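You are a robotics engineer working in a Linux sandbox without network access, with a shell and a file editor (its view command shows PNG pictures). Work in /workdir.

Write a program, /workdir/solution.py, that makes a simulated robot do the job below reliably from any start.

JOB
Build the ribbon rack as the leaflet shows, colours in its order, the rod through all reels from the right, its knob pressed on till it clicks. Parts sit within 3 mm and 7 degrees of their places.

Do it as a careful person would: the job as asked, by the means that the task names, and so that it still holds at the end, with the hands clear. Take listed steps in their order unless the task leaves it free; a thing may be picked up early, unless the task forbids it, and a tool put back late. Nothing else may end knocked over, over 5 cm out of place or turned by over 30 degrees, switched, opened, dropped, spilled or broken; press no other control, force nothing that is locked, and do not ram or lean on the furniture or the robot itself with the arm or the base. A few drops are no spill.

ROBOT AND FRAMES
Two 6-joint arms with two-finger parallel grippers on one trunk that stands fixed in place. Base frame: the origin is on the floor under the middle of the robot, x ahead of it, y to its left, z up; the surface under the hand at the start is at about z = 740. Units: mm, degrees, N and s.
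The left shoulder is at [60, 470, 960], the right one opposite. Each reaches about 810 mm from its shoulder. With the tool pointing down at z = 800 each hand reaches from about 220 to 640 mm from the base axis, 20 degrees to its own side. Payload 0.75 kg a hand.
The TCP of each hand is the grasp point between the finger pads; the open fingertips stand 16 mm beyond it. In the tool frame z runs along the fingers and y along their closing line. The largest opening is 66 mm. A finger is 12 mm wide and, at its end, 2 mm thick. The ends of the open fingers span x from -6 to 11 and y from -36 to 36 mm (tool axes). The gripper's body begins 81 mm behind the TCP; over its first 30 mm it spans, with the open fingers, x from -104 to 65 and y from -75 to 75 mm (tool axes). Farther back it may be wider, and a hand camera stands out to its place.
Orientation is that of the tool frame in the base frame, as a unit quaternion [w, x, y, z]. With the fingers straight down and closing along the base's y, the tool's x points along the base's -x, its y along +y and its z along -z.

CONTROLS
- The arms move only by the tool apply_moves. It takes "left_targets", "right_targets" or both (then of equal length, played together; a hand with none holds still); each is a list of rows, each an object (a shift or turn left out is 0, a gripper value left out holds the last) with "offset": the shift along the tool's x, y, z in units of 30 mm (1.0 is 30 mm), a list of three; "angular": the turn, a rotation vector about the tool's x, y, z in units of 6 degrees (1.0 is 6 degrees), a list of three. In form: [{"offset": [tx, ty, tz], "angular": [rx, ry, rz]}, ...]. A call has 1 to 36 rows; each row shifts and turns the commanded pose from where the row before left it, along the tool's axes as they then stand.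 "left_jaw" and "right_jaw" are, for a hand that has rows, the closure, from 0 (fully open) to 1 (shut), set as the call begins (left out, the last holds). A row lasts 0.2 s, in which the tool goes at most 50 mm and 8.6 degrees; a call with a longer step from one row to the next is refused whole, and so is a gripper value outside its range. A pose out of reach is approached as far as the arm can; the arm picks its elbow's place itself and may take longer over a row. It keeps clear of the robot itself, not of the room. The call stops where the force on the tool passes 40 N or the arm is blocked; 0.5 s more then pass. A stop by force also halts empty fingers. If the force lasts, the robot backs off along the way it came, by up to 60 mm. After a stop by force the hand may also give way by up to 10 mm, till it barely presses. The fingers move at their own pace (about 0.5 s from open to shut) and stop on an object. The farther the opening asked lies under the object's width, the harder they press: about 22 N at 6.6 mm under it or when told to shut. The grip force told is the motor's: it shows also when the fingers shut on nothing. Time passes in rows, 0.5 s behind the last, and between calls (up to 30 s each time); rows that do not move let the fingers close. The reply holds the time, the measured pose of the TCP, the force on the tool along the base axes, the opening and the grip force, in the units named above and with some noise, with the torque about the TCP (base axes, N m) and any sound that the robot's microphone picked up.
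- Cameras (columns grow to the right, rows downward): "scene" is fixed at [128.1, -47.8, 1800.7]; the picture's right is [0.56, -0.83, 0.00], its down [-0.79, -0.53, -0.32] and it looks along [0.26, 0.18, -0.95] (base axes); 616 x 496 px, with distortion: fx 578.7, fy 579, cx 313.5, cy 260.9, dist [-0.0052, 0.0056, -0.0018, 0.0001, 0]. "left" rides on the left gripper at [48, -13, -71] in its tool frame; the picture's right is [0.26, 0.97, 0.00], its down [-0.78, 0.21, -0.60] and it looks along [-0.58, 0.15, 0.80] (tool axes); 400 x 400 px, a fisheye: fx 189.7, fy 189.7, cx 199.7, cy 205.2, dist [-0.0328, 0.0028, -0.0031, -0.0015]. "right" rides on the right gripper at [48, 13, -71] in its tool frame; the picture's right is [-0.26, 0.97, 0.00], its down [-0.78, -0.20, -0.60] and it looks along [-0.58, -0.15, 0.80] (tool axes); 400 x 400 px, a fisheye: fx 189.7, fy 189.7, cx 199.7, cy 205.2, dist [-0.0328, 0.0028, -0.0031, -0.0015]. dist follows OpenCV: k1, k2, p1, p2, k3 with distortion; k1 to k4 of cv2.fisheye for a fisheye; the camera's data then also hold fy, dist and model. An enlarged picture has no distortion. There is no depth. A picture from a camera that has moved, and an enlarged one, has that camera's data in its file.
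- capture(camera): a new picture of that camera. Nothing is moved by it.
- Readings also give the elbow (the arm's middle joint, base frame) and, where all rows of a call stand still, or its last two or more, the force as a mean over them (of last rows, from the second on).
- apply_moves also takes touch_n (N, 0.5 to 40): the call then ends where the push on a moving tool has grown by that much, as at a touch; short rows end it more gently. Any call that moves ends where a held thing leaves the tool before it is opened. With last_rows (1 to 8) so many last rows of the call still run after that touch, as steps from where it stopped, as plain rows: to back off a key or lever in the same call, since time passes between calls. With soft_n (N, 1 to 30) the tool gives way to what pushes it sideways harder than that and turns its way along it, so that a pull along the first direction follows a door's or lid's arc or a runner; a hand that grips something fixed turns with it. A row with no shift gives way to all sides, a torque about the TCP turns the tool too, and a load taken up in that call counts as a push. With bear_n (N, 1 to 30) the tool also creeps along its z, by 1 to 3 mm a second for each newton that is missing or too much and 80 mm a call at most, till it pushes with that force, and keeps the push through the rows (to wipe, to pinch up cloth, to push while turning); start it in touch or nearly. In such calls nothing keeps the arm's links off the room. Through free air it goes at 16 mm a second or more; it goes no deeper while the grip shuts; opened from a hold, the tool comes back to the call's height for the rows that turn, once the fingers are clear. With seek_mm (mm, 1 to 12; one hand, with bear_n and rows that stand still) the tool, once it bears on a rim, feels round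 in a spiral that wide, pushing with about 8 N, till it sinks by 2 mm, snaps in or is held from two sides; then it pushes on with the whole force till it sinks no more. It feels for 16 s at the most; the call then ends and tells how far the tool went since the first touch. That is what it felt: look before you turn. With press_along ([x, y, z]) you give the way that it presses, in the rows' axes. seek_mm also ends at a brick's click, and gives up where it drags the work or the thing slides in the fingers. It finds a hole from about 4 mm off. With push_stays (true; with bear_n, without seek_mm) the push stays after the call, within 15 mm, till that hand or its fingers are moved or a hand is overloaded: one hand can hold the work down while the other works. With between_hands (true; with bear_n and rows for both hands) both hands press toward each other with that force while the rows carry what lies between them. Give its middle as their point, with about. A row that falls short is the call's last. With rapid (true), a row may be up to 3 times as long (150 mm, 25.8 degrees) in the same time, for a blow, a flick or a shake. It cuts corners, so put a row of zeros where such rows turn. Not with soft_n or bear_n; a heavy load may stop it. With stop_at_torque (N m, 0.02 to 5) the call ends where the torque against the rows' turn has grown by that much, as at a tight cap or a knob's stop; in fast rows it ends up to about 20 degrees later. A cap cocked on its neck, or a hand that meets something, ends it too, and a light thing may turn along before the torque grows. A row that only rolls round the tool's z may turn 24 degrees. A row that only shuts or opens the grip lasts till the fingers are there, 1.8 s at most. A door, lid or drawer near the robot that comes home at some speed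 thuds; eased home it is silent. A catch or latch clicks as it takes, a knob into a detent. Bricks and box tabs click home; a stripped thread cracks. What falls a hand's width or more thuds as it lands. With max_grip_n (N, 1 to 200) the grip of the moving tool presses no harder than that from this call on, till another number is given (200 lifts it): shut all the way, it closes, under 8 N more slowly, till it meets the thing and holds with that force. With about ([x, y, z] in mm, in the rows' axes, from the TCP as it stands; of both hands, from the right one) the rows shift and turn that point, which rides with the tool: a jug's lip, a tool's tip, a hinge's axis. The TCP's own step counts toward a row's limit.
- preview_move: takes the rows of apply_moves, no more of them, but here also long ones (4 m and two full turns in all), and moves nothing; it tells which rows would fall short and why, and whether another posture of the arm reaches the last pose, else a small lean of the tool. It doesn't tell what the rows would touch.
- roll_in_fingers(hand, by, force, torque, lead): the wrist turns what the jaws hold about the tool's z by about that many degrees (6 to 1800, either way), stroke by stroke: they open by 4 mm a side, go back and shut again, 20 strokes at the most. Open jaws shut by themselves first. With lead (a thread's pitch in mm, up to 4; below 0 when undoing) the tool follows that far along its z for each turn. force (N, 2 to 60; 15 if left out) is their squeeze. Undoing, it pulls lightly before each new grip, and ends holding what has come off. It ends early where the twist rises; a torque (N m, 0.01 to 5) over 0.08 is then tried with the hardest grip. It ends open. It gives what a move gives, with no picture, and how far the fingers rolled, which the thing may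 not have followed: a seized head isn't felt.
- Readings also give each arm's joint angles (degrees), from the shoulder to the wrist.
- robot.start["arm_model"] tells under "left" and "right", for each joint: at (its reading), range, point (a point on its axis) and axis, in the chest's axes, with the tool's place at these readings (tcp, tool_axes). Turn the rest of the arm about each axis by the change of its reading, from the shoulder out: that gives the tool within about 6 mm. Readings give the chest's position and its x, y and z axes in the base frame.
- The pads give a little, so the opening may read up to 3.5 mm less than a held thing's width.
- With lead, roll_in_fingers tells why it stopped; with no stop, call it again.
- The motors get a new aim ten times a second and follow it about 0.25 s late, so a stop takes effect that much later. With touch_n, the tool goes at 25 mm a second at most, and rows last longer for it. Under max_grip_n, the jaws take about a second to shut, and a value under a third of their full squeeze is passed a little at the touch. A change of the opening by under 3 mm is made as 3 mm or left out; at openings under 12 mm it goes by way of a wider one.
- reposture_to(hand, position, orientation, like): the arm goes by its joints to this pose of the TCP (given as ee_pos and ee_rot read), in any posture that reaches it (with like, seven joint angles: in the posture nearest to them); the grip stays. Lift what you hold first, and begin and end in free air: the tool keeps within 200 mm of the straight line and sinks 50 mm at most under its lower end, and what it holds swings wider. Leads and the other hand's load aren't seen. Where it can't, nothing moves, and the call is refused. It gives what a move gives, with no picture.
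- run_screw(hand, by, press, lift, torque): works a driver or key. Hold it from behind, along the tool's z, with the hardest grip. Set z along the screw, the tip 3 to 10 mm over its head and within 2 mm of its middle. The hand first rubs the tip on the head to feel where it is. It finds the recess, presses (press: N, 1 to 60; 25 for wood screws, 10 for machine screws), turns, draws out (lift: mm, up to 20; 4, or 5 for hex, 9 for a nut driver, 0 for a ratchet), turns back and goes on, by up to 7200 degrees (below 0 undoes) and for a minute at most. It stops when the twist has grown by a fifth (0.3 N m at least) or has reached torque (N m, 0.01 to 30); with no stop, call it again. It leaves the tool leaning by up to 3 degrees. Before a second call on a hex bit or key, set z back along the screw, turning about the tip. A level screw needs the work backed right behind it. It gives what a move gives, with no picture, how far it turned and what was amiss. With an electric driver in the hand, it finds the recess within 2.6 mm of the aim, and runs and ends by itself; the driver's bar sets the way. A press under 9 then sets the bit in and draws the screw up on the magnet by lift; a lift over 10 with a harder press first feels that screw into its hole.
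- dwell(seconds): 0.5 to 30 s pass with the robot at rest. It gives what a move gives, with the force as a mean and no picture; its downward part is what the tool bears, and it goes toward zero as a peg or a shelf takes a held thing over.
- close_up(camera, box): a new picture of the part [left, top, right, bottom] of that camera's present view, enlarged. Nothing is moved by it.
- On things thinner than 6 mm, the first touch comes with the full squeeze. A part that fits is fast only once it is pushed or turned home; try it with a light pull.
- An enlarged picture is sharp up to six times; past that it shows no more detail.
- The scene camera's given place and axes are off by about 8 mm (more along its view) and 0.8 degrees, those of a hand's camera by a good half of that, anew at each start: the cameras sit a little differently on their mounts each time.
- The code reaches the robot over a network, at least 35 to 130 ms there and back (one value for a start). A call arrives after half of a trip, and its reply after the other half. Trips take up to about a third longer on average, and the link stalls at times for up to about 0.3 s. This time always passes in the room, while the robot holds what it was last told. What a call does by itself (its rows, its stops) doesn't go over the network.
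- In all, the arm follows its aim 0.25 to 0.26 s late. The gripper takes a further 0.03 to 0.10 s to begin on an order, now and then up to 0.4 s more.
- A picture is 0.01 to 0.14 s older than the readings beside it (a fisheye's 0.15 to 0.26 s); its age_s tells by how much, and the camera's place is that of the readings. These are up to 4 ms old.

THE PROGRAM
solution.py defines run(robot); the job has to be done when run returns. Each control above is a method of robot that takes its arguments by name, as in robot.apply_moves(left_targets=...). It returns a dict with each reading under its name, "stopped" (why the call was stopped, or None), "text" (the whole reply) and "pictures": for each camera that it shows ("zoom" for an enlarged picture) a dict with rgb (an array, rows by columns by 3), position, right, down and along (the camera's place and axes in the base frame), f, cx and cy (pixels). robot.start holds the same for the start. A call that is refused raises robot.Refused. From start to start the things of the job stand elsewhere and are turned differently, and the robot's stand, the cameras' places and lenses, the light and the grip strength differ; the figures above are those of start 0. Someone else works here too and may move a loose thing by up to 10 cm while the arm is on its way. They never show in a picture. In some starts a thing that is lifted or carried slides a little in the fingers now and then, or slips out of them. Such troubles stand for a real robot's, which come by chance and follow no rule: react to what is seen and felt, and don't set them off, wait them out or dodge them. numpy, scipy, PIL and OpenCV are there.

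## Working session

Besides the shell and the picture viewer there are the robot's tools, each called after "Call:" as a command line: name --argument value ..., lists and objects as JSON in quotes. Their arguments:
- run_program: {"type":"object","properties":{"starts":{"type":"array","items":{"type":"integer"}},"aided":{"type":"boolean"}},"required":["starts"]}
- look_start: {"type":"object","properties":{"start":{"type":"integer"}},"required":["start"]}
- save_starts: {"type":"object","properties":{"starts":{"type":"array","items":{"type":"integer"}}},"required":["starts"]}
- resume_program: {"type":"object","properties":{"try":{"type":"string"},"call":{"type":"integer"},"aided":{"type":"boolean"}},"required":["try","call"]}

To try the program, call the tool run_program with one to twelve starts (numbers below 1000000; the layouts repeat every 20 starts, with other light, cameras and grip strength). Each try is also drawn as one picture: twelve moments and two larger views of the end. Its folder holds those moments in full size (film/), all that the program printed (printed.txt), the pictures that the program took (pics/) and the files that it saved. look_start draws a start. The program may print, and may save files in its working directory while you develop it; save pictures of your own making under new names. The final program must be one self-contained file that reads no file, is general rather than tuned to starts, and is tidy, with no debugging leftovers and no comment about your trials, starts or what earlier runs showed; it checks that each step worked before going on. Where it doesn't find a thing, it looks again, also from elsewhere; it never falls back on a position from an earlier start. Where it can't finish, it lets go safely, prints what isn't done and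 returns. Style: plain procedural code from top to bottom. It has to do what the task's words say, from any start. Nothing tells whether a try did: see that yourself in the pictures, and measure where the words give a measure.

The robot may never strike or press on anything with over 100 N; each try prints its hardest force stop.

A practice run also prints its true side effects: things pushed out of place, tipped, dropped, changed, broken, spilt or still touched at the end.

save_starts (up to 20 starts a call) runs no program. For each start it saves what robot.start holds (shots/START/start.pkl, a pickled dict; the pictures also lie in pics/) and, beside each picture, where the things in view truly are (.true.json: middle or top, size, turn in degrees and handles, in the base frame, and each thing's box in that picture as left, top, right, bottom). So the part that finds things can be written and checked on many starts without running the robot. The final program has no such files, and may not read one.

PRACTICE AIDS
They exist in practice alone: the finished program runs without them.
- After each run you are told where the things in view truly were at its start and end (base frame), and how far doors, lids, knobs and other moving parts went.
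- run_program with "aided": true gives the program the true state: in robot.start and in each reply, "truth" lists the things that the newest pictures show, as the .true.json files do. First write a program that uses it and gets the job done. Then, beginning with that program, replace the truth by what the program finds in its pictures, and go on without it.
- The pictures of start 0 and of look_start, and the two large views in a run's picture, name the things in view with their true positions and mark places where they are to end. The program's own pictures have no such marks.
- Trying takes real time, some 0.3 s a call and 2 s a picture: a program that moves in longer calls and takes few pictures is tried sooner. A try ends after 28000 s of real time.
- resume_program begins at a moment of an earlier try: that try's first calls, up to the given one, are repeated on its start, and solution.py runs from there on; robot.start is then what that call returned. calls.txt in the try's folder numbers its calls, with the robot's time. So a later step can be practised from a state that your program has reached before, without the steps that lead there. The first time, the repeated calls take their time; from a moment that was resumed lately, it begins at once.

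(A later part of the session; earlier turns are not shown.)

```bash
cd /workdir; ls -la dev dev/src runs; cat dev/build.sh; wc -l dev/src/*.py
```

```text
dev:
total 385584
drwxr-xr-x 3 agent agent      4096 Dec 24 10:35 .
drwxr-xr-x 7 agent agent      4096 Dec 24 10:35 ..
-rw-r--r-- 1 agent agent     89789 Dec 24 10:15 basefits.pkl
-rw-r--r-- 1 agent agent     89823 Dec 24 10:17 basefits2.pkl
-rwxr-xr-x 1 agent agent       179 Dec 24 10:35 build.sh
-rw-r--r-- 1 agent agent 381942433 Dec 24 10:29 cams.pkl
-rw-r--r-- 1 agent agent      2318 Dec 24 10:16 dims.py
-rw-r--r-- 1 agent agent      1511 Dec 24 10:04 layouts.py
-rw-r--r-- 1 agent agent   2516009 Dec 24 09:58 m0.png
-rw-r--r-- 1 agent agent   2400996 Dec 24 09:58 m1.png
-rw-r--r-- 1 agent agent   2511357 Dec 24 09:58 m2.png
-rw-r--r-- 1 agent agent    772681 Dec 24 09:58 m3.png
-rw-r--r-- 1 agent agent       602 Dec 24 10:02 mont.py
drwxr-xr-x 2 agent agent      4096 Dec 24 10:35 src
-rw-r--r-- 1 agent agent      1630 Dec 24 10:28 t.py
-rw-r--r-- 1 agent agent      2336 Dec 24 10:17 t_arm.py
-rw-r--r-- 1 agent agent      1668 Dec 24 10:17 t_base.py
-rw-r--r-- 1 agent agent      1260 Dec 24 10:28 t_fing.py
-rw-r--r-- 1 agent agent      2427 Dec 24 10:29 t_fing2.py
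-rw-r--r-- 1 agent agent      2395 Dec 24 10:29 t_pl.py
-rw-r--r-- 1 agent agent      2308 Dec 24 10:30 t_rr.py
-rw-r--r-- 1 agent agent      2404 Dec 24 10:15 u.py
-rw-r--r-- 1 agent agent   1882117 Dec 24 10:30 v.png
-rw-r--r-- 1 agent agent   2554993 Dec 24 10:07 v2.png

dev/src:
total 84
drwxr-xr-x 2 agent agent 4096 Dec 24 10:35 .
drwxr-xr-x 3 agent agent 4096 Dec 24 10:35 ..
-rw-r--r-- 1 agent agent 6984 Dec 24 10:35 belief.py
-rw-r--r-- 1 agent agent 3031 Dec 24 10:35 debug.py
-rw-r--r-- 1 agent agent 9520 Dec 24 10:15 fit.py
-rw-r--r-- 1 agent agent 3667 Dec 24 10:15 geo.py
-rw-r--r-- 1 agent agent 7078 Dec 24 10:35 move.py
-rw-r--r-- 1 agent agent 5666 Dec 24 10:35 parts.py
-rw-r--r-- 1 agent agent 4109 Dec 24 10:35 shape.py
-rw-r--r-- 1 agent agent 3830 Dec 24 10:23 x3.py
-rw-r--r-- 1 agent agent 4060 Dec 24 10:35 x4.py
-rw-r--r-- 1 agent agent 4128 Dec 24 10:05 x_collect.py
-rw-r--r-- 1 agent agent 3111 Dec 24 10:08 x_collect2.py
-rw-r--r-- 1 agent agent 1165 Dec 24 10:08 x_head.py

runs:
total 40
drwxr-xr-x 10 agent agent 4096 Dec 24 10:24 .
drwxr-xr-x  7 agent agent 4096 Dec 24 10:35 ..
drwxr-xr-x  4 agent agent 4096 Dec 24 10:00 002_start12
drwxr-xr-x  4 agent agent 4096 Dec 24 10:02 003_start12
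drwxr-xr-x  4 agent agent 4096 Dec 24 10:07 004_start15
drwxr-xr-x  4 agent agent 4096 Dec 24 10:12 005_start0
drwxr-xr-x  4 agent agent 4096 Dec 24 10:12 005_start13
drwxr-xr-x  4 agent agent 4096 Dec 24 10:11 005_start2
drwxr-xr-x  4 agent agent 4096 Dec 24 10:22 006_start3
drwxr-xr-x  4 agent agent 4096 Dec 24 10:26 007_start3
#!/bin/bash
cd /workdir/dev/src; F=""; for n in "$@"; do F="$F $n.py"; done
cat $F > /workdir/solution.py; python3 -m py_compile /workdir/solution.py; rm -rf /workdir/__pycache__
  177 dev/src/belief.py
   60 dev/src/debug.py
  182 dev/src/fit.py
  118 dev/src/geo.py
  157 dev/src/move.py
  150 dev/src/parts.py
   94 dev/src/shape.py
   75 dev/src/x3.py
   71 dev/src/x4.py
   67 dev/src/x_collect.py
   57 dev/src/x_collect2.py
   26 dev/src/x_head.py
 1234 total
```

```bash
cd /workdir; cat dev/src/geo.py dev/src/shape.py dev/src/parts.py
```

```text
import numpy as np
import cv2
from scipy.spatial import ConvexHull

SIDE = {"left": 1.0, "right": -1.0}
UPPER_ARM = np.array([59.6, 0.0, 300.0])
FOREARM = 300.0
HAND = 199.7
JOINT_RANGE = np.radians([[-175, 175], [-104, 70], [2, 178], [-175, 175], [-105, 126], [-175, 175]])
EX, EY, EZ = np.eye(3)


def unit(v):
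    v = np.asarray(v, float)
    return v / np.linalg.norm(v)


def rot(v):
    """Rotation matrix of a rotation vector (radians)."""
    return cv2.Rodrigues(np.asarray(v, float))[0]


def rotvec(R):
    angle = np.arccos(np.clip((np.trace(R) - 1) / 2, -1, 1))
    if angle > 3.0:
        return cv2.Rodrigues(np.ascontiguousarray(R))[0].ravel()
    v = np.array([R[2, 1] - R[1, 2], R[0, 2] - R[2, 0], R[1, 0] - R[0, 1]]) / 2
    return v if angle < 1e-6 else v * angle / np.sin(angle)


def pose(p=(0, 0, 0), R=None):
    T = np.eye(4)
    T[:3, 3] = p
    if R is not None:
        T[:3, :3] = R
    return T


def turn(axis, degrees):
    return pose(R=rot(np.asarray(axis, float) * np.radians(degrees)))


def shift(x=0.0, y=0.0, z=0.0):
    return pose((x, y, z))


def inv(T):
    return pose(-T[:3, :3].T @ T[:3, 3], T[:3, :3].T)


def apply(T, points):
    return np.asarray(points, float) @ T[:3, :3].T + T[:3, 3]


def small(d):
    """Pose of six numbers: a shift (mm) and a rotation vector (radians)."""
    return pose(d[:3], rot(d[3:]))


def six(T):
    return np.concatenate([T[:3, 3], rotvec(T[:3, :3])])


def yaw_of(T):
    return np.degrees(np.arctan2(T[1, 0], T[0, 0]))


def wrap(degrees):
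    return (degrees + 180) % 360 - 180


def from_quat(q):
    w, x, y, z = unit(q)
    return np.array([[1 - 2 * (y * y + z * z), 2 * (x * y - w * z), 2 * (x * z + w * y)],
                     [2 * (x * y + w * z), 1 - 2 * (x * x + z * z), 2 * (y * z - w * x)],
                     [2 * (x * z - w * y), 2 * (y * z + w * x), 1 - 2 * (x * x + y * y)]])


def to_quat(R):
    v = rotvec(R)
    angle = np.linalg.norm(v)
    return [float(np.cos(angle / 2))] + [float(c) for c in v / max(angle, 1e-9) * np.sin(angle / 2)]


def about_y(a):
    return np.array([[np.cos(a), 0, np.sin(a)], [0, 1, 0], [-np.sin(a), 0, np.cos(a)]])


def about_z(a):
    return np.array([[np.cos(a), -np.sin(a), 0], [np.sin(a), np.cos(a), 0], [0, 0, 1]])


def chain(hand, q):
    """Tool pose at the joint angles q, with a point on each joint's axis and the axes."""
    shoulder = np.array([60.0, 470.0 * SIDE[hand], 960.0])
    R1 = about_z(q[0]) @ about_y(q[1])
    elbow = shoulder + R1 @ UPPER_ARM
    R2 = R1 @ about_y(q[2])
    wrist = elbow + R2[:, 2] * FOREARM
    R4 = R2 @ about_z(q[3]) @ about_y(q[4])
    R5 = R4 @ about_z(q[5])
    points = np.array([shoulder, shoulder, elbow, wrist, wrist, wrist])
    axes = np.array([EZ, R1[:, 1], R1[:, 1], R2[:, 2], R4[:, 1], R4[:, 2]])
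    return pose(wrist + R5[:, 2] * HAND, R5), points, axes


def joints_for(hand, T):
    """Joint angles (elbow up, wrist bent down) for a tool pose, and the reach left over in mm."""
    w = T[:3, 3] - T[:3, 2] * HAND - np.array([60.0, 470.0 * SIDE[hand], 960.0])
    upper = np.linalg.norm(UPPER_ARM)
    crook = np.arctan2(UPPER_ARM[0], UPPER_ARM[2])
    d = np.linalg.norm(w)
    bend = np.arccos(np.clip((d * d - upper ** 2 - FOREARM ** 2) / (2 * upper * FOREARM), -1, 1))
    lean = np.arctan2(np.hypot(w[0], w[1]), w[2]) - np.arctan2(FOREARM * np.sin(bend), upper + FOREARM * np.cos(bend))
    q = [np.arctan2(w[1], w[0]), lean - crook, bend + crook]
    W = (about_z(q[0]) @ about_y(q[1] + q[2])).T @ T[:3, :3]
    q += [np.arctan2(W[1, 2], W[0, 2]), np.arccos(np.clip(W[2, 2], -1, 1)), np.arctan2(W[2, 1], -W[2, 0])]
    return np.array(q), upper + FOREARM - d


# ---------------------------------------------------------------- shapes of the parts
# A shape holds points along its edges (with their directions), convex solids that hide what is
# behind them, and round sides, whose outline depends on the view.

def new_shape():
    return {"points": np.zeros((0, 3)), "tangents": np.zeros((0, 3)), "grooves": np.zeros(0, bool),
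            "solids": [], "corners": np.zeros((0, 3)), "rounds": []}


def add_line(shape, corners, closed=False, step=3.0, groove=False):
    corners = np.asarray(corners, float)
    if closed:
        corners = np.vstack([corners, corners[:1]])
    for a, b in zip(corners[:-1], corners[1:]):
        n = max(1, int(np.linalg.norm(b - a) / step))
        shape["points"] = np.vstack([shape["points"], a + (b - a) * ((np.arange(n) + 0.5) / n)[:, None]])
        shape["tangents"] = np.vstack([shape["tangents"], np.tile(unit(b - a), (n, 1))])
        shape["grooves"] = np.append(shape["grooves"], [groove] * n)


def ring(x, y, z, radius, n=32):
    a = np.arange(n) * 2 * np.pi / n
    return np.column_stack([np.full(n, x), y + radius * np.cos(a), z + radius * np.sin(a)])


def add_ring(shape, x, y, z, radius, n=32):
    add_line(shape, ring(x, y, z, radius / np.cos(np.pi / n), n), closed=True, step=99)


def add_solid(shape, corners):
    planes = np.unique(ConvexHull(corners).equations.round(5), axis=0)
    centre = np.mean(corners, axis=0)
    shape["corners"] = np.vstack([shape["corners"], corners])
    shape["solids"].append((planes, centre, np.linalg.norm(np.asarray(corners) - centre, axis=1).max()))


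def box_corners(xs, ys, zs):
    return np.array([[x, y, z] for x in xs for y in ys for z in zs], float)


def level_frame(xs, ys, z):
    return [[xs[0], ys[0], z], [xs[1], ys[0], z], [xs[1], ys[1], z], [xs[0], ys[1], z]]


def add_box(shape, xs, ys, zs, foot=False, step=3.0):
    add_solid(shape, box_corners(xs, ys, zs))
    add_line(shape, level_frame(xs, ys, zs[1]), True, step)
    if foot:
        add_line(shape, level_frame(xs, ys, zs[0]), True, step)
    for x in xs:
        for y in ys:
            add_line(shape, [[x, y, zs[0]], [x, y, zs[1]]], step=step)


def add_round(shape, x0, x1, r0, r1=None):
    r1 = r0 if r1 is None else r1
    shape["rounds"].append((x0, x1, r0, r1))
    add_solid(shape, np.vstack([ring(x0, 0, 0, r0, 16), ring(x1, 0, 0, r1, 16)]))


def outline(shape, eye):
    """Edge points, directions and groove marks of a shape as seen from eye (in the shape's frame)."""
    points, tangents, grooves = [shape["points"]], [shape["tangents"]], [shape["grooves"]]
    for x0, x1, r0, r1 in shape["rounds"]:
        slope = (r1 - r0) / (x1 - x0)
        cosine = (r0 + slope * (eye[0] - x0)) / max(np.hypot(eye[1], eye[2]), 1e-6)
        if abs(cosine) < 0.98:
            n = max(2, int(abs(x1 - x0) / 2.5))
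            t = ((np.arange(n) + 0.5) / n)[:, None]
            for a in np.arctan2(eye[2], eye[1]) + np.array([-1, 1]) * np.arccos(cosine):
                p, q = np.array([[x, r * np.cos(a), r * np.sin(a)] for x, r in ((x0, r0), (x1, r1))])
                points.append(p + (q - p) * t)
                tangents.append(np.tile(unit(q - p), (n, 1)))
                grooves.append(np.zeros(n, bool))
    return np.vstack(points), np.vstack(tangents), np.concatenate(grooves)


def hidden(points, eye, solids, grown=-0.25):
    """Which points are hidden from eye by the solids, each grown by so many mm."""
    rays = points - eye
    lengths = np.linalg.norm(rays, axis=1)
    result = np.zeros(len(points), bool)
    for planes, centre, radius in solids:
        along = rays @ (centre - eye) / lengths
        near = np.flatnonzero((np.sum((centre - eye) ** 2) - along ** 2 < (radius + abs(grown)) ** 2) & ~result)
        if len(near):
            rate = rays[near] @ planes[:, :3].T
            t = (grown - planes[:, :3] @ eye - planes[:, 3]) / np.where(np.abs(rate) < 1e-9, 1e-9, rate)
            first = np.where(rate <= -1e-9, t, 0).max(axis=1)
            last = np.where(rate > -1e-9, t, 1).min(axis=1)
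            result[near] = first < last
    return result


# The rack's frame: origin under the middle of the base, x to the right, y to the back, z up.
# Every part has the same axes as it has in the finished rack.

TABLE = 740.0
BASE_TOP = 18.0
SLOT_FLOOR = 6.0
END_X = (-80.0, 80.0)
DIVIDER_X = (-46.5, -15.5, 15.5, 46.5)
BAY_X = {"red": -62.0, "yellow": -31.0, "green": 0.0, "blue": 31.0, "purple": 62.0}
ROD_Y = 10.0
HOLE_Z = 44.5
REEL_Z = 48.8
NOTCH_Y = -32.0
NOTCH_Z = 64.0
ROD_LENGTH = 184.0
PINCH = np.array([3.2, 0.0, 11.0])


def base_shape():
    shape = new_shape()
    slots = sorted([(x, 4.87, -46.8, 46.8) for x in END_X] + [(x, 2.3, -20.9, 40.9) for x in DIVIDER_X])
    add_solid(shape, box_corners((-99.6, 99.6), (-57.6, 57.6), (0, SLOT_FLOOR)))
    add_line(shape, level_frame((-100, 100), (-58, 58), BASE_TOP - 1), True)
    add_line(shape, level_frame((-99.6, 99.6), (-57.6, 57.6), 0), True)
    walls = [-100] + [x + k * half for x, half, _, _ in slots for k in (-1, 1)] + [100]
    for xs in zip(walls[::2], walls[1::2]):
        add_solid(shape, box_corners(xs, (-58, 58), (0, BASE_TOP - 1)))
    for x, half, front, back in slots:
        add_line(shape, level_frame((x - half, x + half), (front, back), BASE_TOP - 1), True)
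        for ys in ((-58, front), (back, 58)):
            add_solid(shape, box_corners((x - half - 1, x + half + 1), ys, (0, BASE_TOP - 1)))
            for side in (x - half - 0.6, x + half + 0.6):
                add_line(shape, [[side, ys[0] + 1, BASE_TOP], [side, ys[1] - 1, BASE_TOP]], groove=True)
    for x in BAY_X.values():
        for y in (ROD_Y - 18, ROD_Y + 18):
            add_box(shape, (x - 12.2, x + 12.2), (y - 3, y + 3), (BASE_TOP - 1, 23.5))
    return shape


def plate_shape(half, profile, pieces, hole_y):
    shape = new_shape()
    for x in (-half, half):
        add_line(shape, [(x, y, z) for y, z in profile], True, 2.0)
        add_ring(shape, x, hole_y, HOLE_Z, 4.85, 12)
    for piece in pieces:
        add_solid(shape, [(x, y, z) for x in (-half, half) for y, z in piece])
    for y, z in profile:
        if z == 0 or len(pieces) > 1:
            add_line(shape, [(-half, y, z), (half, y, z)], step=1.3)
    return shape


def end_shape():
    back = [(46, 0), (46, 62), (41, 72), (32, 76), (-23.5, 76), (-25.5, 74)]
    notch = [(-25.5, NOTCH_Z), (-38.5, NOTCH_Z)]
    horn = [(-38.5, 74), (-40.5, 76), (-46, 76), (-46, 0)]
    pieces = [back + [(-25.5, 0)], notch + [(-46, 0), (46, 0)], horn + [(-38.5, 0)]]
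    return plate_shape(4.5, back + notch + horn, pieces, ROD_Y)


def divider_shape():
    profile = [(-30, 0), (30, 0)] + [(30 * np.cos(a), 49.4 + 23.7 * np.sin(a)) for a in np.linspace(0, np.pi, 17)]
    return plate_shape(2.0, profile, [profile], 0.0)


def reel_shape():
    shape = new_shape()
    add_round(shape, -10.3, 10.3, 27.5)
    for k in (-1, 1):
        add_round(shape, 10.3 * k, 12 * k, 29)
        for x, radius, n in ((12, 29, 64), (10.3, 29, 64), (12, 20.9, 40), (12, 11, 24), (12, 6.35, 12)):
            add_ring(shape, k * x, 0, 0, radius, n)
    return shape


def rod_shape():
    """The origin is where the shaft meets the head; the tip points along -x."""
    shape = new_shape()
    add_round(shape, 6 - ROD_LENGTH, 0, 4)
    add_round(shape, -ROD_LENGTH, 6 - ROD_LENGTH, 1.6, 4)
    add_round(shape, 0.3, 17.6, 12)
    for x, radius, n in ((-ROD_LENGTH, 1.6, 8), (0.3, 11.7, 32), (17.6, 11.7, 32)):
        add_ring(shape, x, 0, 0, radius, n)
    return shape


def knob_shape():
    """The hole opens along +x."""
    shape = new_shape()
    add_round(shape, -8.8, 9.5, 12)
    add_round(shape, -10, -8.8, 10.8, 12)
    for x, radius in ((-10, 10.8), (-8.8, 12), (9.5, 12)):
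        add_ring(shape, x, 0, 0, radius, 40)
    return shape


def bar_shape():
    shape = new_shape()
    add_box(shape, (-94.8, 94.8), (-5.8, 5.8), (-5.8, 5.8), foot=True, step=2.0)
    return shape


def stand_shape():
    shape = new_shape()
    add_box(shape, (-120, 120), (-40, 40), (0, 6), foot=True)
    for xs in ((-120, -105), (-95, -62.8), (-57.2, -22.8), (-17.2, 17.2), (22.8, 57.2), (62.8, 95), (105, 120)):
        add_box(shape, xs, (-40, 40), (6, 18.5))
    return shape


def cradle_shape():
    shape = new_shape()
    add_box(shape, (-135, 135), (-30, 30), (0, 5.5), foot=True)
    for ys in ((-23, -15), (15, 23)):
        add_box(shape, (-130, 130), ys, (5.5, 12.8))
    return shape


def rest_shape():
    shape = new_shape()
    add_box(shape, (-60, 60), (-55, 55), (0, 4), foot=True)
    for xs in ((-55, -45), (45, 55)):
        add_box(shape, xs, (-55, 55), (4, 15.7))
    return shape


def finger_shape(width):
    """Both fingers in the tool's frame, at an opening."""
    shape = new_shape()
    for k in (-1, 1):
        near, far, outer, near_root, far_root, outer_root = np.array([
            [8.45, 0.2, 16.1], [-1.95, 0.2, 16.1], [8.45, 1.1, 16.1],
            [18.75, 6.1, -40], [-21.6, 5.5, -40], [18.75, 28.2, -40]]) * [1, k, 1] + [0, k * width / 2, 0]
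        for edge in ((near, far), (near, near_root), (far, far_root), (outer, outer_root)):
            add_line(shape, edge, step=2.0)
        add_solid(shape, [near, far, outer, near_root, far_root, outer_root,
                          far + outer - near, far_root + outer_root - near_root])
        add_solid(shape, box_corners((-30, 26), k * (width / 2 + np.array([6.5, 33])), (-80, -41)))
    return shape


SHAPES = {"base": base_shape(), "end": end_shape(), "divider": divider_shape(), "reel": reel_shape(),
          "rod": rod_shape(), "knob": knob_shape(), "bar": bar_shape(), "stand": stand_shape(),
          "cradle": cradle_shape(), "rest": rest_shape()}


def shape_of(name):
    return SHAPES[name.split()[0]]
```

```bash
cd /workdir; cat dev/src/fit.py dev/src/belief.py
```

```text
# ---------------------------------------------------------------- fitting shapes to pictures

def camera_pose(picture):
    return pose(picture["position"], np.array([picture["right"], picture["down"], picture["along"]]).T)


def project(lens, points):
    """Pixels of points given in the camera's frame."""
    points = np.asarray(points, float)
    if lens.get("model") == "fisheye":
        r = np.hypot(points[..., 0], points[..., 1]) + 1e-9
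        t = np.arctan2(r, points[..., 2])
        k = lens["dist"]
        scale = t * (1 + k[0] * t ** 2 + k[1] * t ** 4 + k[2] * t ** 6 + k[3] * t ** 8) / r
    else:
        scale = 1 / np.maximum(points[..., 2], 1e-3)
    return points[..., :2] * (scale * lens["f"])[..., None] + [lens["cx"], lens["cy"]]


def prepare(picture):
    """A picture with the slopes of its brightness and of its two colour differences."""
    view = {k: picture[k] for k in ("rgb", "f", "cx", "cy", "model", "dist") if k in picture}
    rgb = picture["rgb"].astype(np.float32)
    logs = np.log(cv2.GaussianBlur(rgb, (0, 0), 0.8) + 0.25 * np.median(rgb) + 4)
    red, green, blue = cv2.split(logs)
    layers = cv2.merge([(red + green + blue) / 3, 1.3 * (red - green), 0.9 * ((red + green) / 2 - blue)])
    view["dx"] = cv2.Sobel(layers, cv2.CV_32F, 1, 0, scale=1 / 8)
    view["dy"] = cv2.Sobel(layers, cv2.CV_32F, 0, 1, scale=1 / 8)
    view["light"] = layers[..., 0].copy()
    view["grain"] = max(float(np.median(np.linalg.norm(view["dx"], axis=2))), 0.002)
    return view


def sample(image, pixels):
    pixels = pixels.astype(np.float32)
    return cv2.remap(image, pixels[..., 0], pixels[..., 1], cv2.INTER_LINEAR, borderMode=cv2.BORDER_REPLICATE)


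def in_picture(view, pixels, margin=3):
    height, width = view["rgb"].shape[:2]
    return np.all((pixels > margin) & (pixels < np.array([width, height]) - 1 - margin), axis=-1)


def visible_edges(view, shape, T, others):
    """The edge points of a shape at T (camera frame) that show, given other (shape, pose, margin)s."""
    eye = inv(T)[:3, 3]
    points, tangents, grooves = outline(shape, eye)
    seen = apply(T, points)
    keep = (seen[:, 2] > 15) & in_picture(view, project(view, seen))
    keep[keep] = ~hidden(points[keep], eye, shape["solids"])
    for other, place, margin in others:
        back = inv(place)
        keep[keep] = ~hidden(apply(back, seen[keep]), back[:3, 3], other["solids"], margin)
    return points[keep], tangents[keep], grooves[keep]


def linearise(view, T, points, tangents):
    """Pixels of edge points, the edges' normals there, and the pixels' change with the shape's six numbers."""
    seen = apply(T, points)
    pixels = project(view, seen)
    by_axis = np.stack([project(view, seen + 0.01 * T[:3, k]) - pixels for k in range(3)], axis=2) * 100
    along = np.einsum("nij,nj->ni", by_axis, tangents)
    normals = along[:, ::-1] * [1, -1] / (np.linalg.norm(along, axis=1, keepdims=True) + 1e-9)
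    return pixels, normals, np.concatenate([by_axis, np.cross(points[:, None, :], by_axis)], axis=2)


def edge_candidates(view, pixels, normals, grooves, reach):
    """Offsets along each normal of the four strongest edges (or dark lines) nearby, and their strengths."""
    steps = np.arange(-reach - 1, reach + 1.01, 0.5)
    across = normals[:, ::-1] * [1, -1]
    at = pixels[:, None, :] + steps[None, :, None] * normals[:, None, :]
    lanes = [at + k * across[:, None, :] for k in (-1.5, 0, 1.5)]
    dx, dy = (sum(sample(view[name], lane) for lane in lanes) / 3 for name in ("dx", "dy"))
    response = np.linalg.norm(dx * normals[:, None, :1] + dy * normals[:, None, 1:], axis=2)
    response -= np.linalg.norm(dx * across[:, None, :1] + dy * across[:, None, 1:], axis=2)
    if grooves.any():
        line, side = at[grooves], 2.0 * normals[grooves][:, None, :]
        left, middle, right = (sample(view["light"], line + k * side) for k in (-1, 0, 1))
        response[grooves] = ((left + right) / 2 - middle - 0.25 * np.abs(left - right)) / 2
    before, here, after = response[:, :-2], response[:, 1:-1], response[:, 2:]
    peaks = np.where((here > before) & (here >= after), here, 0)
    offsets = steps[1:-1] + 0.25 * (before - after) / np.minimum(before - 2 * here + after, -1e-9)
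    best = np.argsort(-peaks, axis=1)[:, :4]
    excess = np.maximum(np.take_along_axis(peaks, best, 1) - 1.2 * view["grain"], 0)
    return np.clip(np.take_along_axis(offsets, best, 1), -reach - 2, reach + 2), excess / (excess + 0.02)


def edge_maps(view, blur):
    """For eight directions, how near each pixel is to an edge with that normal."""
    if ("maps", blur) not in view:
        maps = []
        for a in np.arange(8) * np.pi / 8:
            c, s = np.float32(np.cos(a)), np.float32(np.sin(a))
            response = np.linalg.norm(view["dx"] * c + view["dy"] * s, axis=2)
            response -= np.linalg.norm(view["dy"] * c - view["dx"] * s, axis=2) + 1.5 * view["grain"]
            response = np.maximum(response, 0)
            response = cv2.dilate(response / (response + np.float32(0.025)), np.ones((blur | 1, blur | 1), np.uint8))
            maps.append(cv2.GaussianBlur(response, (0, 0), blur / 2))
        view["maps", blur] = np.array(maps)
    return view["maps", blur]


def search_pose(sights, spread):
    """The few changes of pose within the spread (a covariance) that lay most edge points on edges."""
    rng = np.random.default_rng(0)
    root = np.linalg.cholesky(spread)
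    picked = []
    for view, pixels, normals, change in sights:
        some = rng.permutation(len(pixels))[:250]
        bins = np.round(np.arctan2(normals[some, 1], normals[some, 0]) * 8 / np.pi).astype(int) % 8
        picked.append((view, pixels[some], bins, change[some] @ root))
    moves = np.vstack([change.reshape(-1, 6) for _, _, _, change in picked])
    power, ways = np.linalg.eigh(2 * moves.T @ moves / len(moves))
    sizes = np.sqrt(np.maximum(power, 1e-9))
    if sizes.max() < 1.5:
        return [np.zeros(6)]
    tries = 1.25 * rng.standard_normal((3000, 6)) * np.minimum(1, sizes / 4) @ ways.T
    for blur in (7, 5, 3, 3):
        score = np.zeros(len(tries))
        for view, pixels, bins, change in picked:
            maps = edge_maps(view, blur)
            at = np.rint(pixels[:, :, None] + change @ tries.T).astype(int)
            score += maps[bins[:, None], np.clip(at[:, 1], 0, maps.shape[1] - 1),
                          np.clip(at[:, 0], 0, maps.shape[2] - 1)].sum(axis=0)
        score = score / (len(moves) / 2) - 0.002 * np.sum(tries ** 2, axis=1)
        ranked, kept = tries[np.argsort(-score)[:400]], []
        while len(ranked) and len(kept) < 12:
            kept.append(ranked[0])
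            ranked = ranked[np.linalg.norm((ranked - ranked[0]) @ ways * sizes, axis=1) > 1.5 * blur]
        jitter = rng.standard_normal((len(kept), 120, 6)) * np.minimum(0.6, 0.45 * blur / sizes) @ ways.T
        tries = np.vstack([kept, (np.array(kept)[:, None, :] + jitter).reshape(-1, 6)])
    return [root @ k for k in kept[:3]]


def refine_pose(views, shape, T0, spread, others, start):
    """Pulls a shape onto the edges in the pictures. The pose is T0 @ small(change), in the camera's frame."""
    change, stiffness = start.copy(), np.linalg.inv(spread)
    for reach, widths in ((6, (3.0, 2.2, 1.6, 1.2)), (3, (1.2, 0.9, 0.7, 0.6, 0.6))):
        T = T0 @ small(change)
        rows, offsets, strengths = [], [], []
        for view in views:
            points, tangents, grooves = visible_edges(view, shape, T, others)
            if len(points):
                pixels, normals, by_pose = linearise(view, T, points, tangents)
                found = edge_candidates(view, pixels, normals, grooves, reach)
                rows.append(np.einsum("ni,nij->nj", normals, by_pose))
                offsets.append(found[0])
                strengths.append(found[1])
        if sum(len(r) for r in rows) < 12:
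            return None
        rows, offsets, strengths = np.vstack(rows), np.vstack(offsets), np.vstack(strengths)
        step = np.zeros(6)
        for width in widths:
            misses = offsets - (rows @ step)[:, None]
            shares = strengths * np.exp(-0.5 * (misses / width) ** 2)
            total = shares.sum(axis=1)
            weights = total / (total + 0.15) / (EDGE_NOISE ** 2 * max(1, len(rows) / 150))
            targets = (shares * offsets).sum(axis=1) / (total + 1e-12)
            info = rows.T @ (rows * weights[:, None])
            step = np.linalg.solve(info + stiffness, rows.T @ (weights * targets) - stiffness @ change)
        change = six(small(change) @ small(step))
    match = (strengths * np.exp(-0.5 * (offsets - (rows @ step)[:, None]) ** 2)).max(axis=1)
    return {"pose": T0 @ small(change), "change": change, "info": info, "count": len(rows),
            "match": float(match.mean()), "odd": float(change @ stiffness @ change)}


def fit_shape(views, shape, T0, spread, others=()):
    """Best pose of a shape near T0 (camera frame) in pictures taken from one place, or None."""
    sights = []
    for view in views:
        points, tangents, _ = visible_edges(view, shape, T0, others)
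        if len(points):
            sights.append((view,) + linearise(view, T0, points, tangents))
    if sum(len(s[1]) for s in sights) < 12:
        return None
    fits = [refine_pose(views, shape, T0, spread, others, start) for start in search_pose(sights, spread)]
    return max((f for f in fits if f), key=lambda f: f["match"] - 0.002 * f["odd"], default=None)


EDGE_NOISE = 1.0


# ---------------------------------------------------------------- what is known, and how well
# One Kalman filter holds the poses of the things, of the cameras on their mounts, and the errors of
# the joints' readings. Each entry has six numbers and hangs on a parent (None: the room).

def spread_of(mm, degrees):
    return np.diag(np.concatenate([np.ones(3) * mm, np.ones(3) * np.radians(degrees)]) ** 2)


def seen_from(T):
    """Turns six numbers of a small move in an outer frame into those in the frame T."""
    R, p = T[:3, :3], T[:3, 3]
    return np.block([[R.T, R.T @ np.cross(p, np.eye(3))], [np.zeros((3, 3)), R.T]])


def upright_spread(T, across, up, tip, spin):
    """Spread of a pose T, given across and along the room's vertical (mm and degrees)."""
    A = seen_from(pose(R=T[:3, :3]))
    return A @ spread_of([across, across, up], [tip, tip, spin]) @ A.T


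def believe(w, name, value, spread, parent=None):
    if name not in w["rows"]:
        w["rows"][name] = np.arange(6) + len(w["cov"])
        w["cov"] = np.pad(w["cov"], (0, 6))
    rows = w["rows"][name]
    w["cov"][rows, :] = w["cov"][:, rows] = 0
    w["value"][name], w["parent"][name] = value, parent
    loosen(w, name, spread)


def loosen(w, name, spread):
    w["cov"][np.ix_(w["rows"][name], w["rows"][name])] += spread


def nudged(value, change):
    return value + change if value.ndim == 1 else value @ small(change)


def where(w, name):
    """The pose in the room of a thing, a camera or a hand's tool."""
    if name is None:
        return np.eye(4)
    if name in SIDE:
        return chain(name, w["joints"][name] + w["value"][name + " joints"])[0] @ w["value"][name]
    return where(w, w["parent"][name]) @ w["value"][name]


def between(w, a, b):
    return inv(where(w, a)) @ where(w, b)


def lineage(w, name):
    if name is None:
        return []
    return [name, name + " joints"] if name in SIDE else [name] + lineage(w, w["parent"][name])


def sensitivity(w, a, b):
    """How the pose of b, seen from a, changes with the filter's numbers."""
    back = between(w, b, a)
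    J = np.zeros((6, len(w["cov"])))
    for name in set(lineage(w, a)) ^ set(lineage(w, b)):
        value = w["value"][name]
        for row, step in zip(w["rows"][name], np.eye(6) * 1e-4):
            w["value"][name] = nudged(value, step)
            J[:, row] = six(back @ between(w, a, b)) / 1e-4
        w["value"][name] = value
    return J


def doubt(w, a, b):
    J = sensitivity(w, a, b)
    return J @ w["cov"] @ J.T


def absorb(w, J, spread, fit):
    """Takes a fitted pose into the filter."""
    gain = w["cov"] @ J.T @ np.linalg.inv(spread)
    change = gain @ fit["change"]
    w["cov"] -= gain @ (spread - np.linalg.inv(np.linalg.inv(spread) + fit["info"])) @ gain.T
    w["cov"] = (w["cov"] + w["cov"].T) / 2
    for name, rows in w["rows"].items():
        w["value"][name] = nudged(w["value"][name], change[rows])


def hang(w, name, parent, value, spread):
    believe(w, name, value, spread, parent)
    if name not in w["things"]:
        w["things"].append(name)


ARM_SLACK = spread_of(0.8, 0.25)
FIT_ERROR = spread_of(0.15, 0.1)


def take_reply(w, reply):
    """Notes the readings. The arm's remaining error is forgotten as the arm moves on."""
    w["reply"] = reply
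    for hand in SIDE:
        T = pose(reply[hand + "_ee_pos"], from_quat(reply[hand + "_ee_rot"]))
        moved = six(inv(w["read"].get(hand, T)) @ T)
        w["read"][hand], w["joints"][hand] = T, joints_for(hand, T)[0]
        kept = np.exp(-np.linalg.norm(moved[:3]) / 200 - np.linalg.norm(moved[3:]) / 0.8)
        rows = w["rows"][hand]
        w["cov"][rows, :] *= kept
        w["cov"][:, rows] *= kept
        w["value"][hand] = small(kept * six(w["value"][hand]))
        loosen(w, hand, (1 - kept ** 2) * ARM_SLACK)


def new_world(robot):
    start = robot.start
    w = {"robot": robot, "rows": {}, "value": {}, "parent": {}, "cov": np.zeros((0, 0)), "things": [],
         "read": {}, "joints": {}, "aim": {}, "lens": start["pictures"], "done": []}
    believe(w, "scene camera", camera_pose(start["pictures"]["scene"]), spread_of([4, 4, 8], 0.5))
    for hand in SIDE:
        believe(w, hand, np.eye(4), ARM_SLACK)
        believe(w, hand + " joints", np.zeros(6), np.diag(np.radians([0.6, 0.6, 0.7, 2.2, 2.2, 2.0]) ** 2))
    take_reply(w, start)
    for hand in SIDE:
        mount = inv(w["read"][hand]) @ camera_pose(start["pictures"][hand])
        believe(w, hand + " camera", mount, spread_of([3, 3, 5], 0.3), hand)
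    return w


# ---------------------------------------------------------------- looking

def opening(w, hand):
    return w["reply"][hand + "_grip_width"]


def corners_of(w, name):
    return apply(where(w, name), shape_of(name)["corners"])


def snap(w, camera, points, margin=0.06):
    """An enlarged picture that covers the points, as far as the camera sees them."""
    lens = w["lens"][camera]
    seen = apply(inv(where(w, camera + " camera")), points)
    slopes = np.clip(seen[:, :2] / np.maximum(seen[:, 2:], 10), -1.1, 1.1)
    height, width = lens["rgb"].shape[:2]
    half = (slopes.max(axis=0) - slopes.min(axis=0)) / 2 + margin
    half = max(half[0] / width, half[1] / height, 0.09 / lens["f"]) * np.array([width, height])
    middle = (slopes.max(axis=0) + slopes.min(axis=0)) / 2
    window = np.clip(middle + half * np.array([[-1, -1], [1, -1], [1, 1], [-1, 1]]), -1.15, 1.15)
    a, b, c, d = project(lens, np.column_stack([window, np.ones(4)]))
    left, top = np.clip([max(a[0], d[0]), max(a[1], b[1])], 0, [width - 30, height - 30])
    right, bottom = np.clip([min(b[0], c[0]), min(c[1], d[1])], [left + 24, top + 24], [width, height])
    reply = w["robot"].close_up(camera=camera, box=[int(left), int(top), int(right), int(bottom)])
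    return prepare(reply["pictures"]["zoom"])


def screens(w, camera, but):
    """All that may stand between a camera and a thing."""
    back = inv(where(w, camera + " camera"))
    found = [(shape_of(name), back @ where(w, name), 0.4) for name in w["things"] if name != but]
    return found + [(finger_shape(opening(w, hand)), back @ where(w, hand), 0.8) for hand in SIDE if hand != but]


def match(w, camera, views, name, extra=0.0):
    """Fits a thing, or a hand's fingers, to pictures just taken; extra widens the search."""
    J = sensitivity(w, camera + " camera", name)
    spread = J @ w["cov"] @ J.T + FIT_ERROR + extra
    shape = finger_shape(opening(w, name)) if name in SIDE else shape_of(name)
    fit = fit_shape(views, shape, between(w, camera + " camera", name), spread, screens(w, camera, name))
    return fit and dict(fit, J=J, spread=spread)


def observe(w, camera, views, name, least=0.35):
    """Updates the filter from what pictures just taken show of a thing. Tells whether it was there."""
    fit = match(w, camera, views, name)
    if fit is None or fit["match"] < least:
        return False
    absorb(w, fit["J"], fit["spread"], fit)
    return True
```

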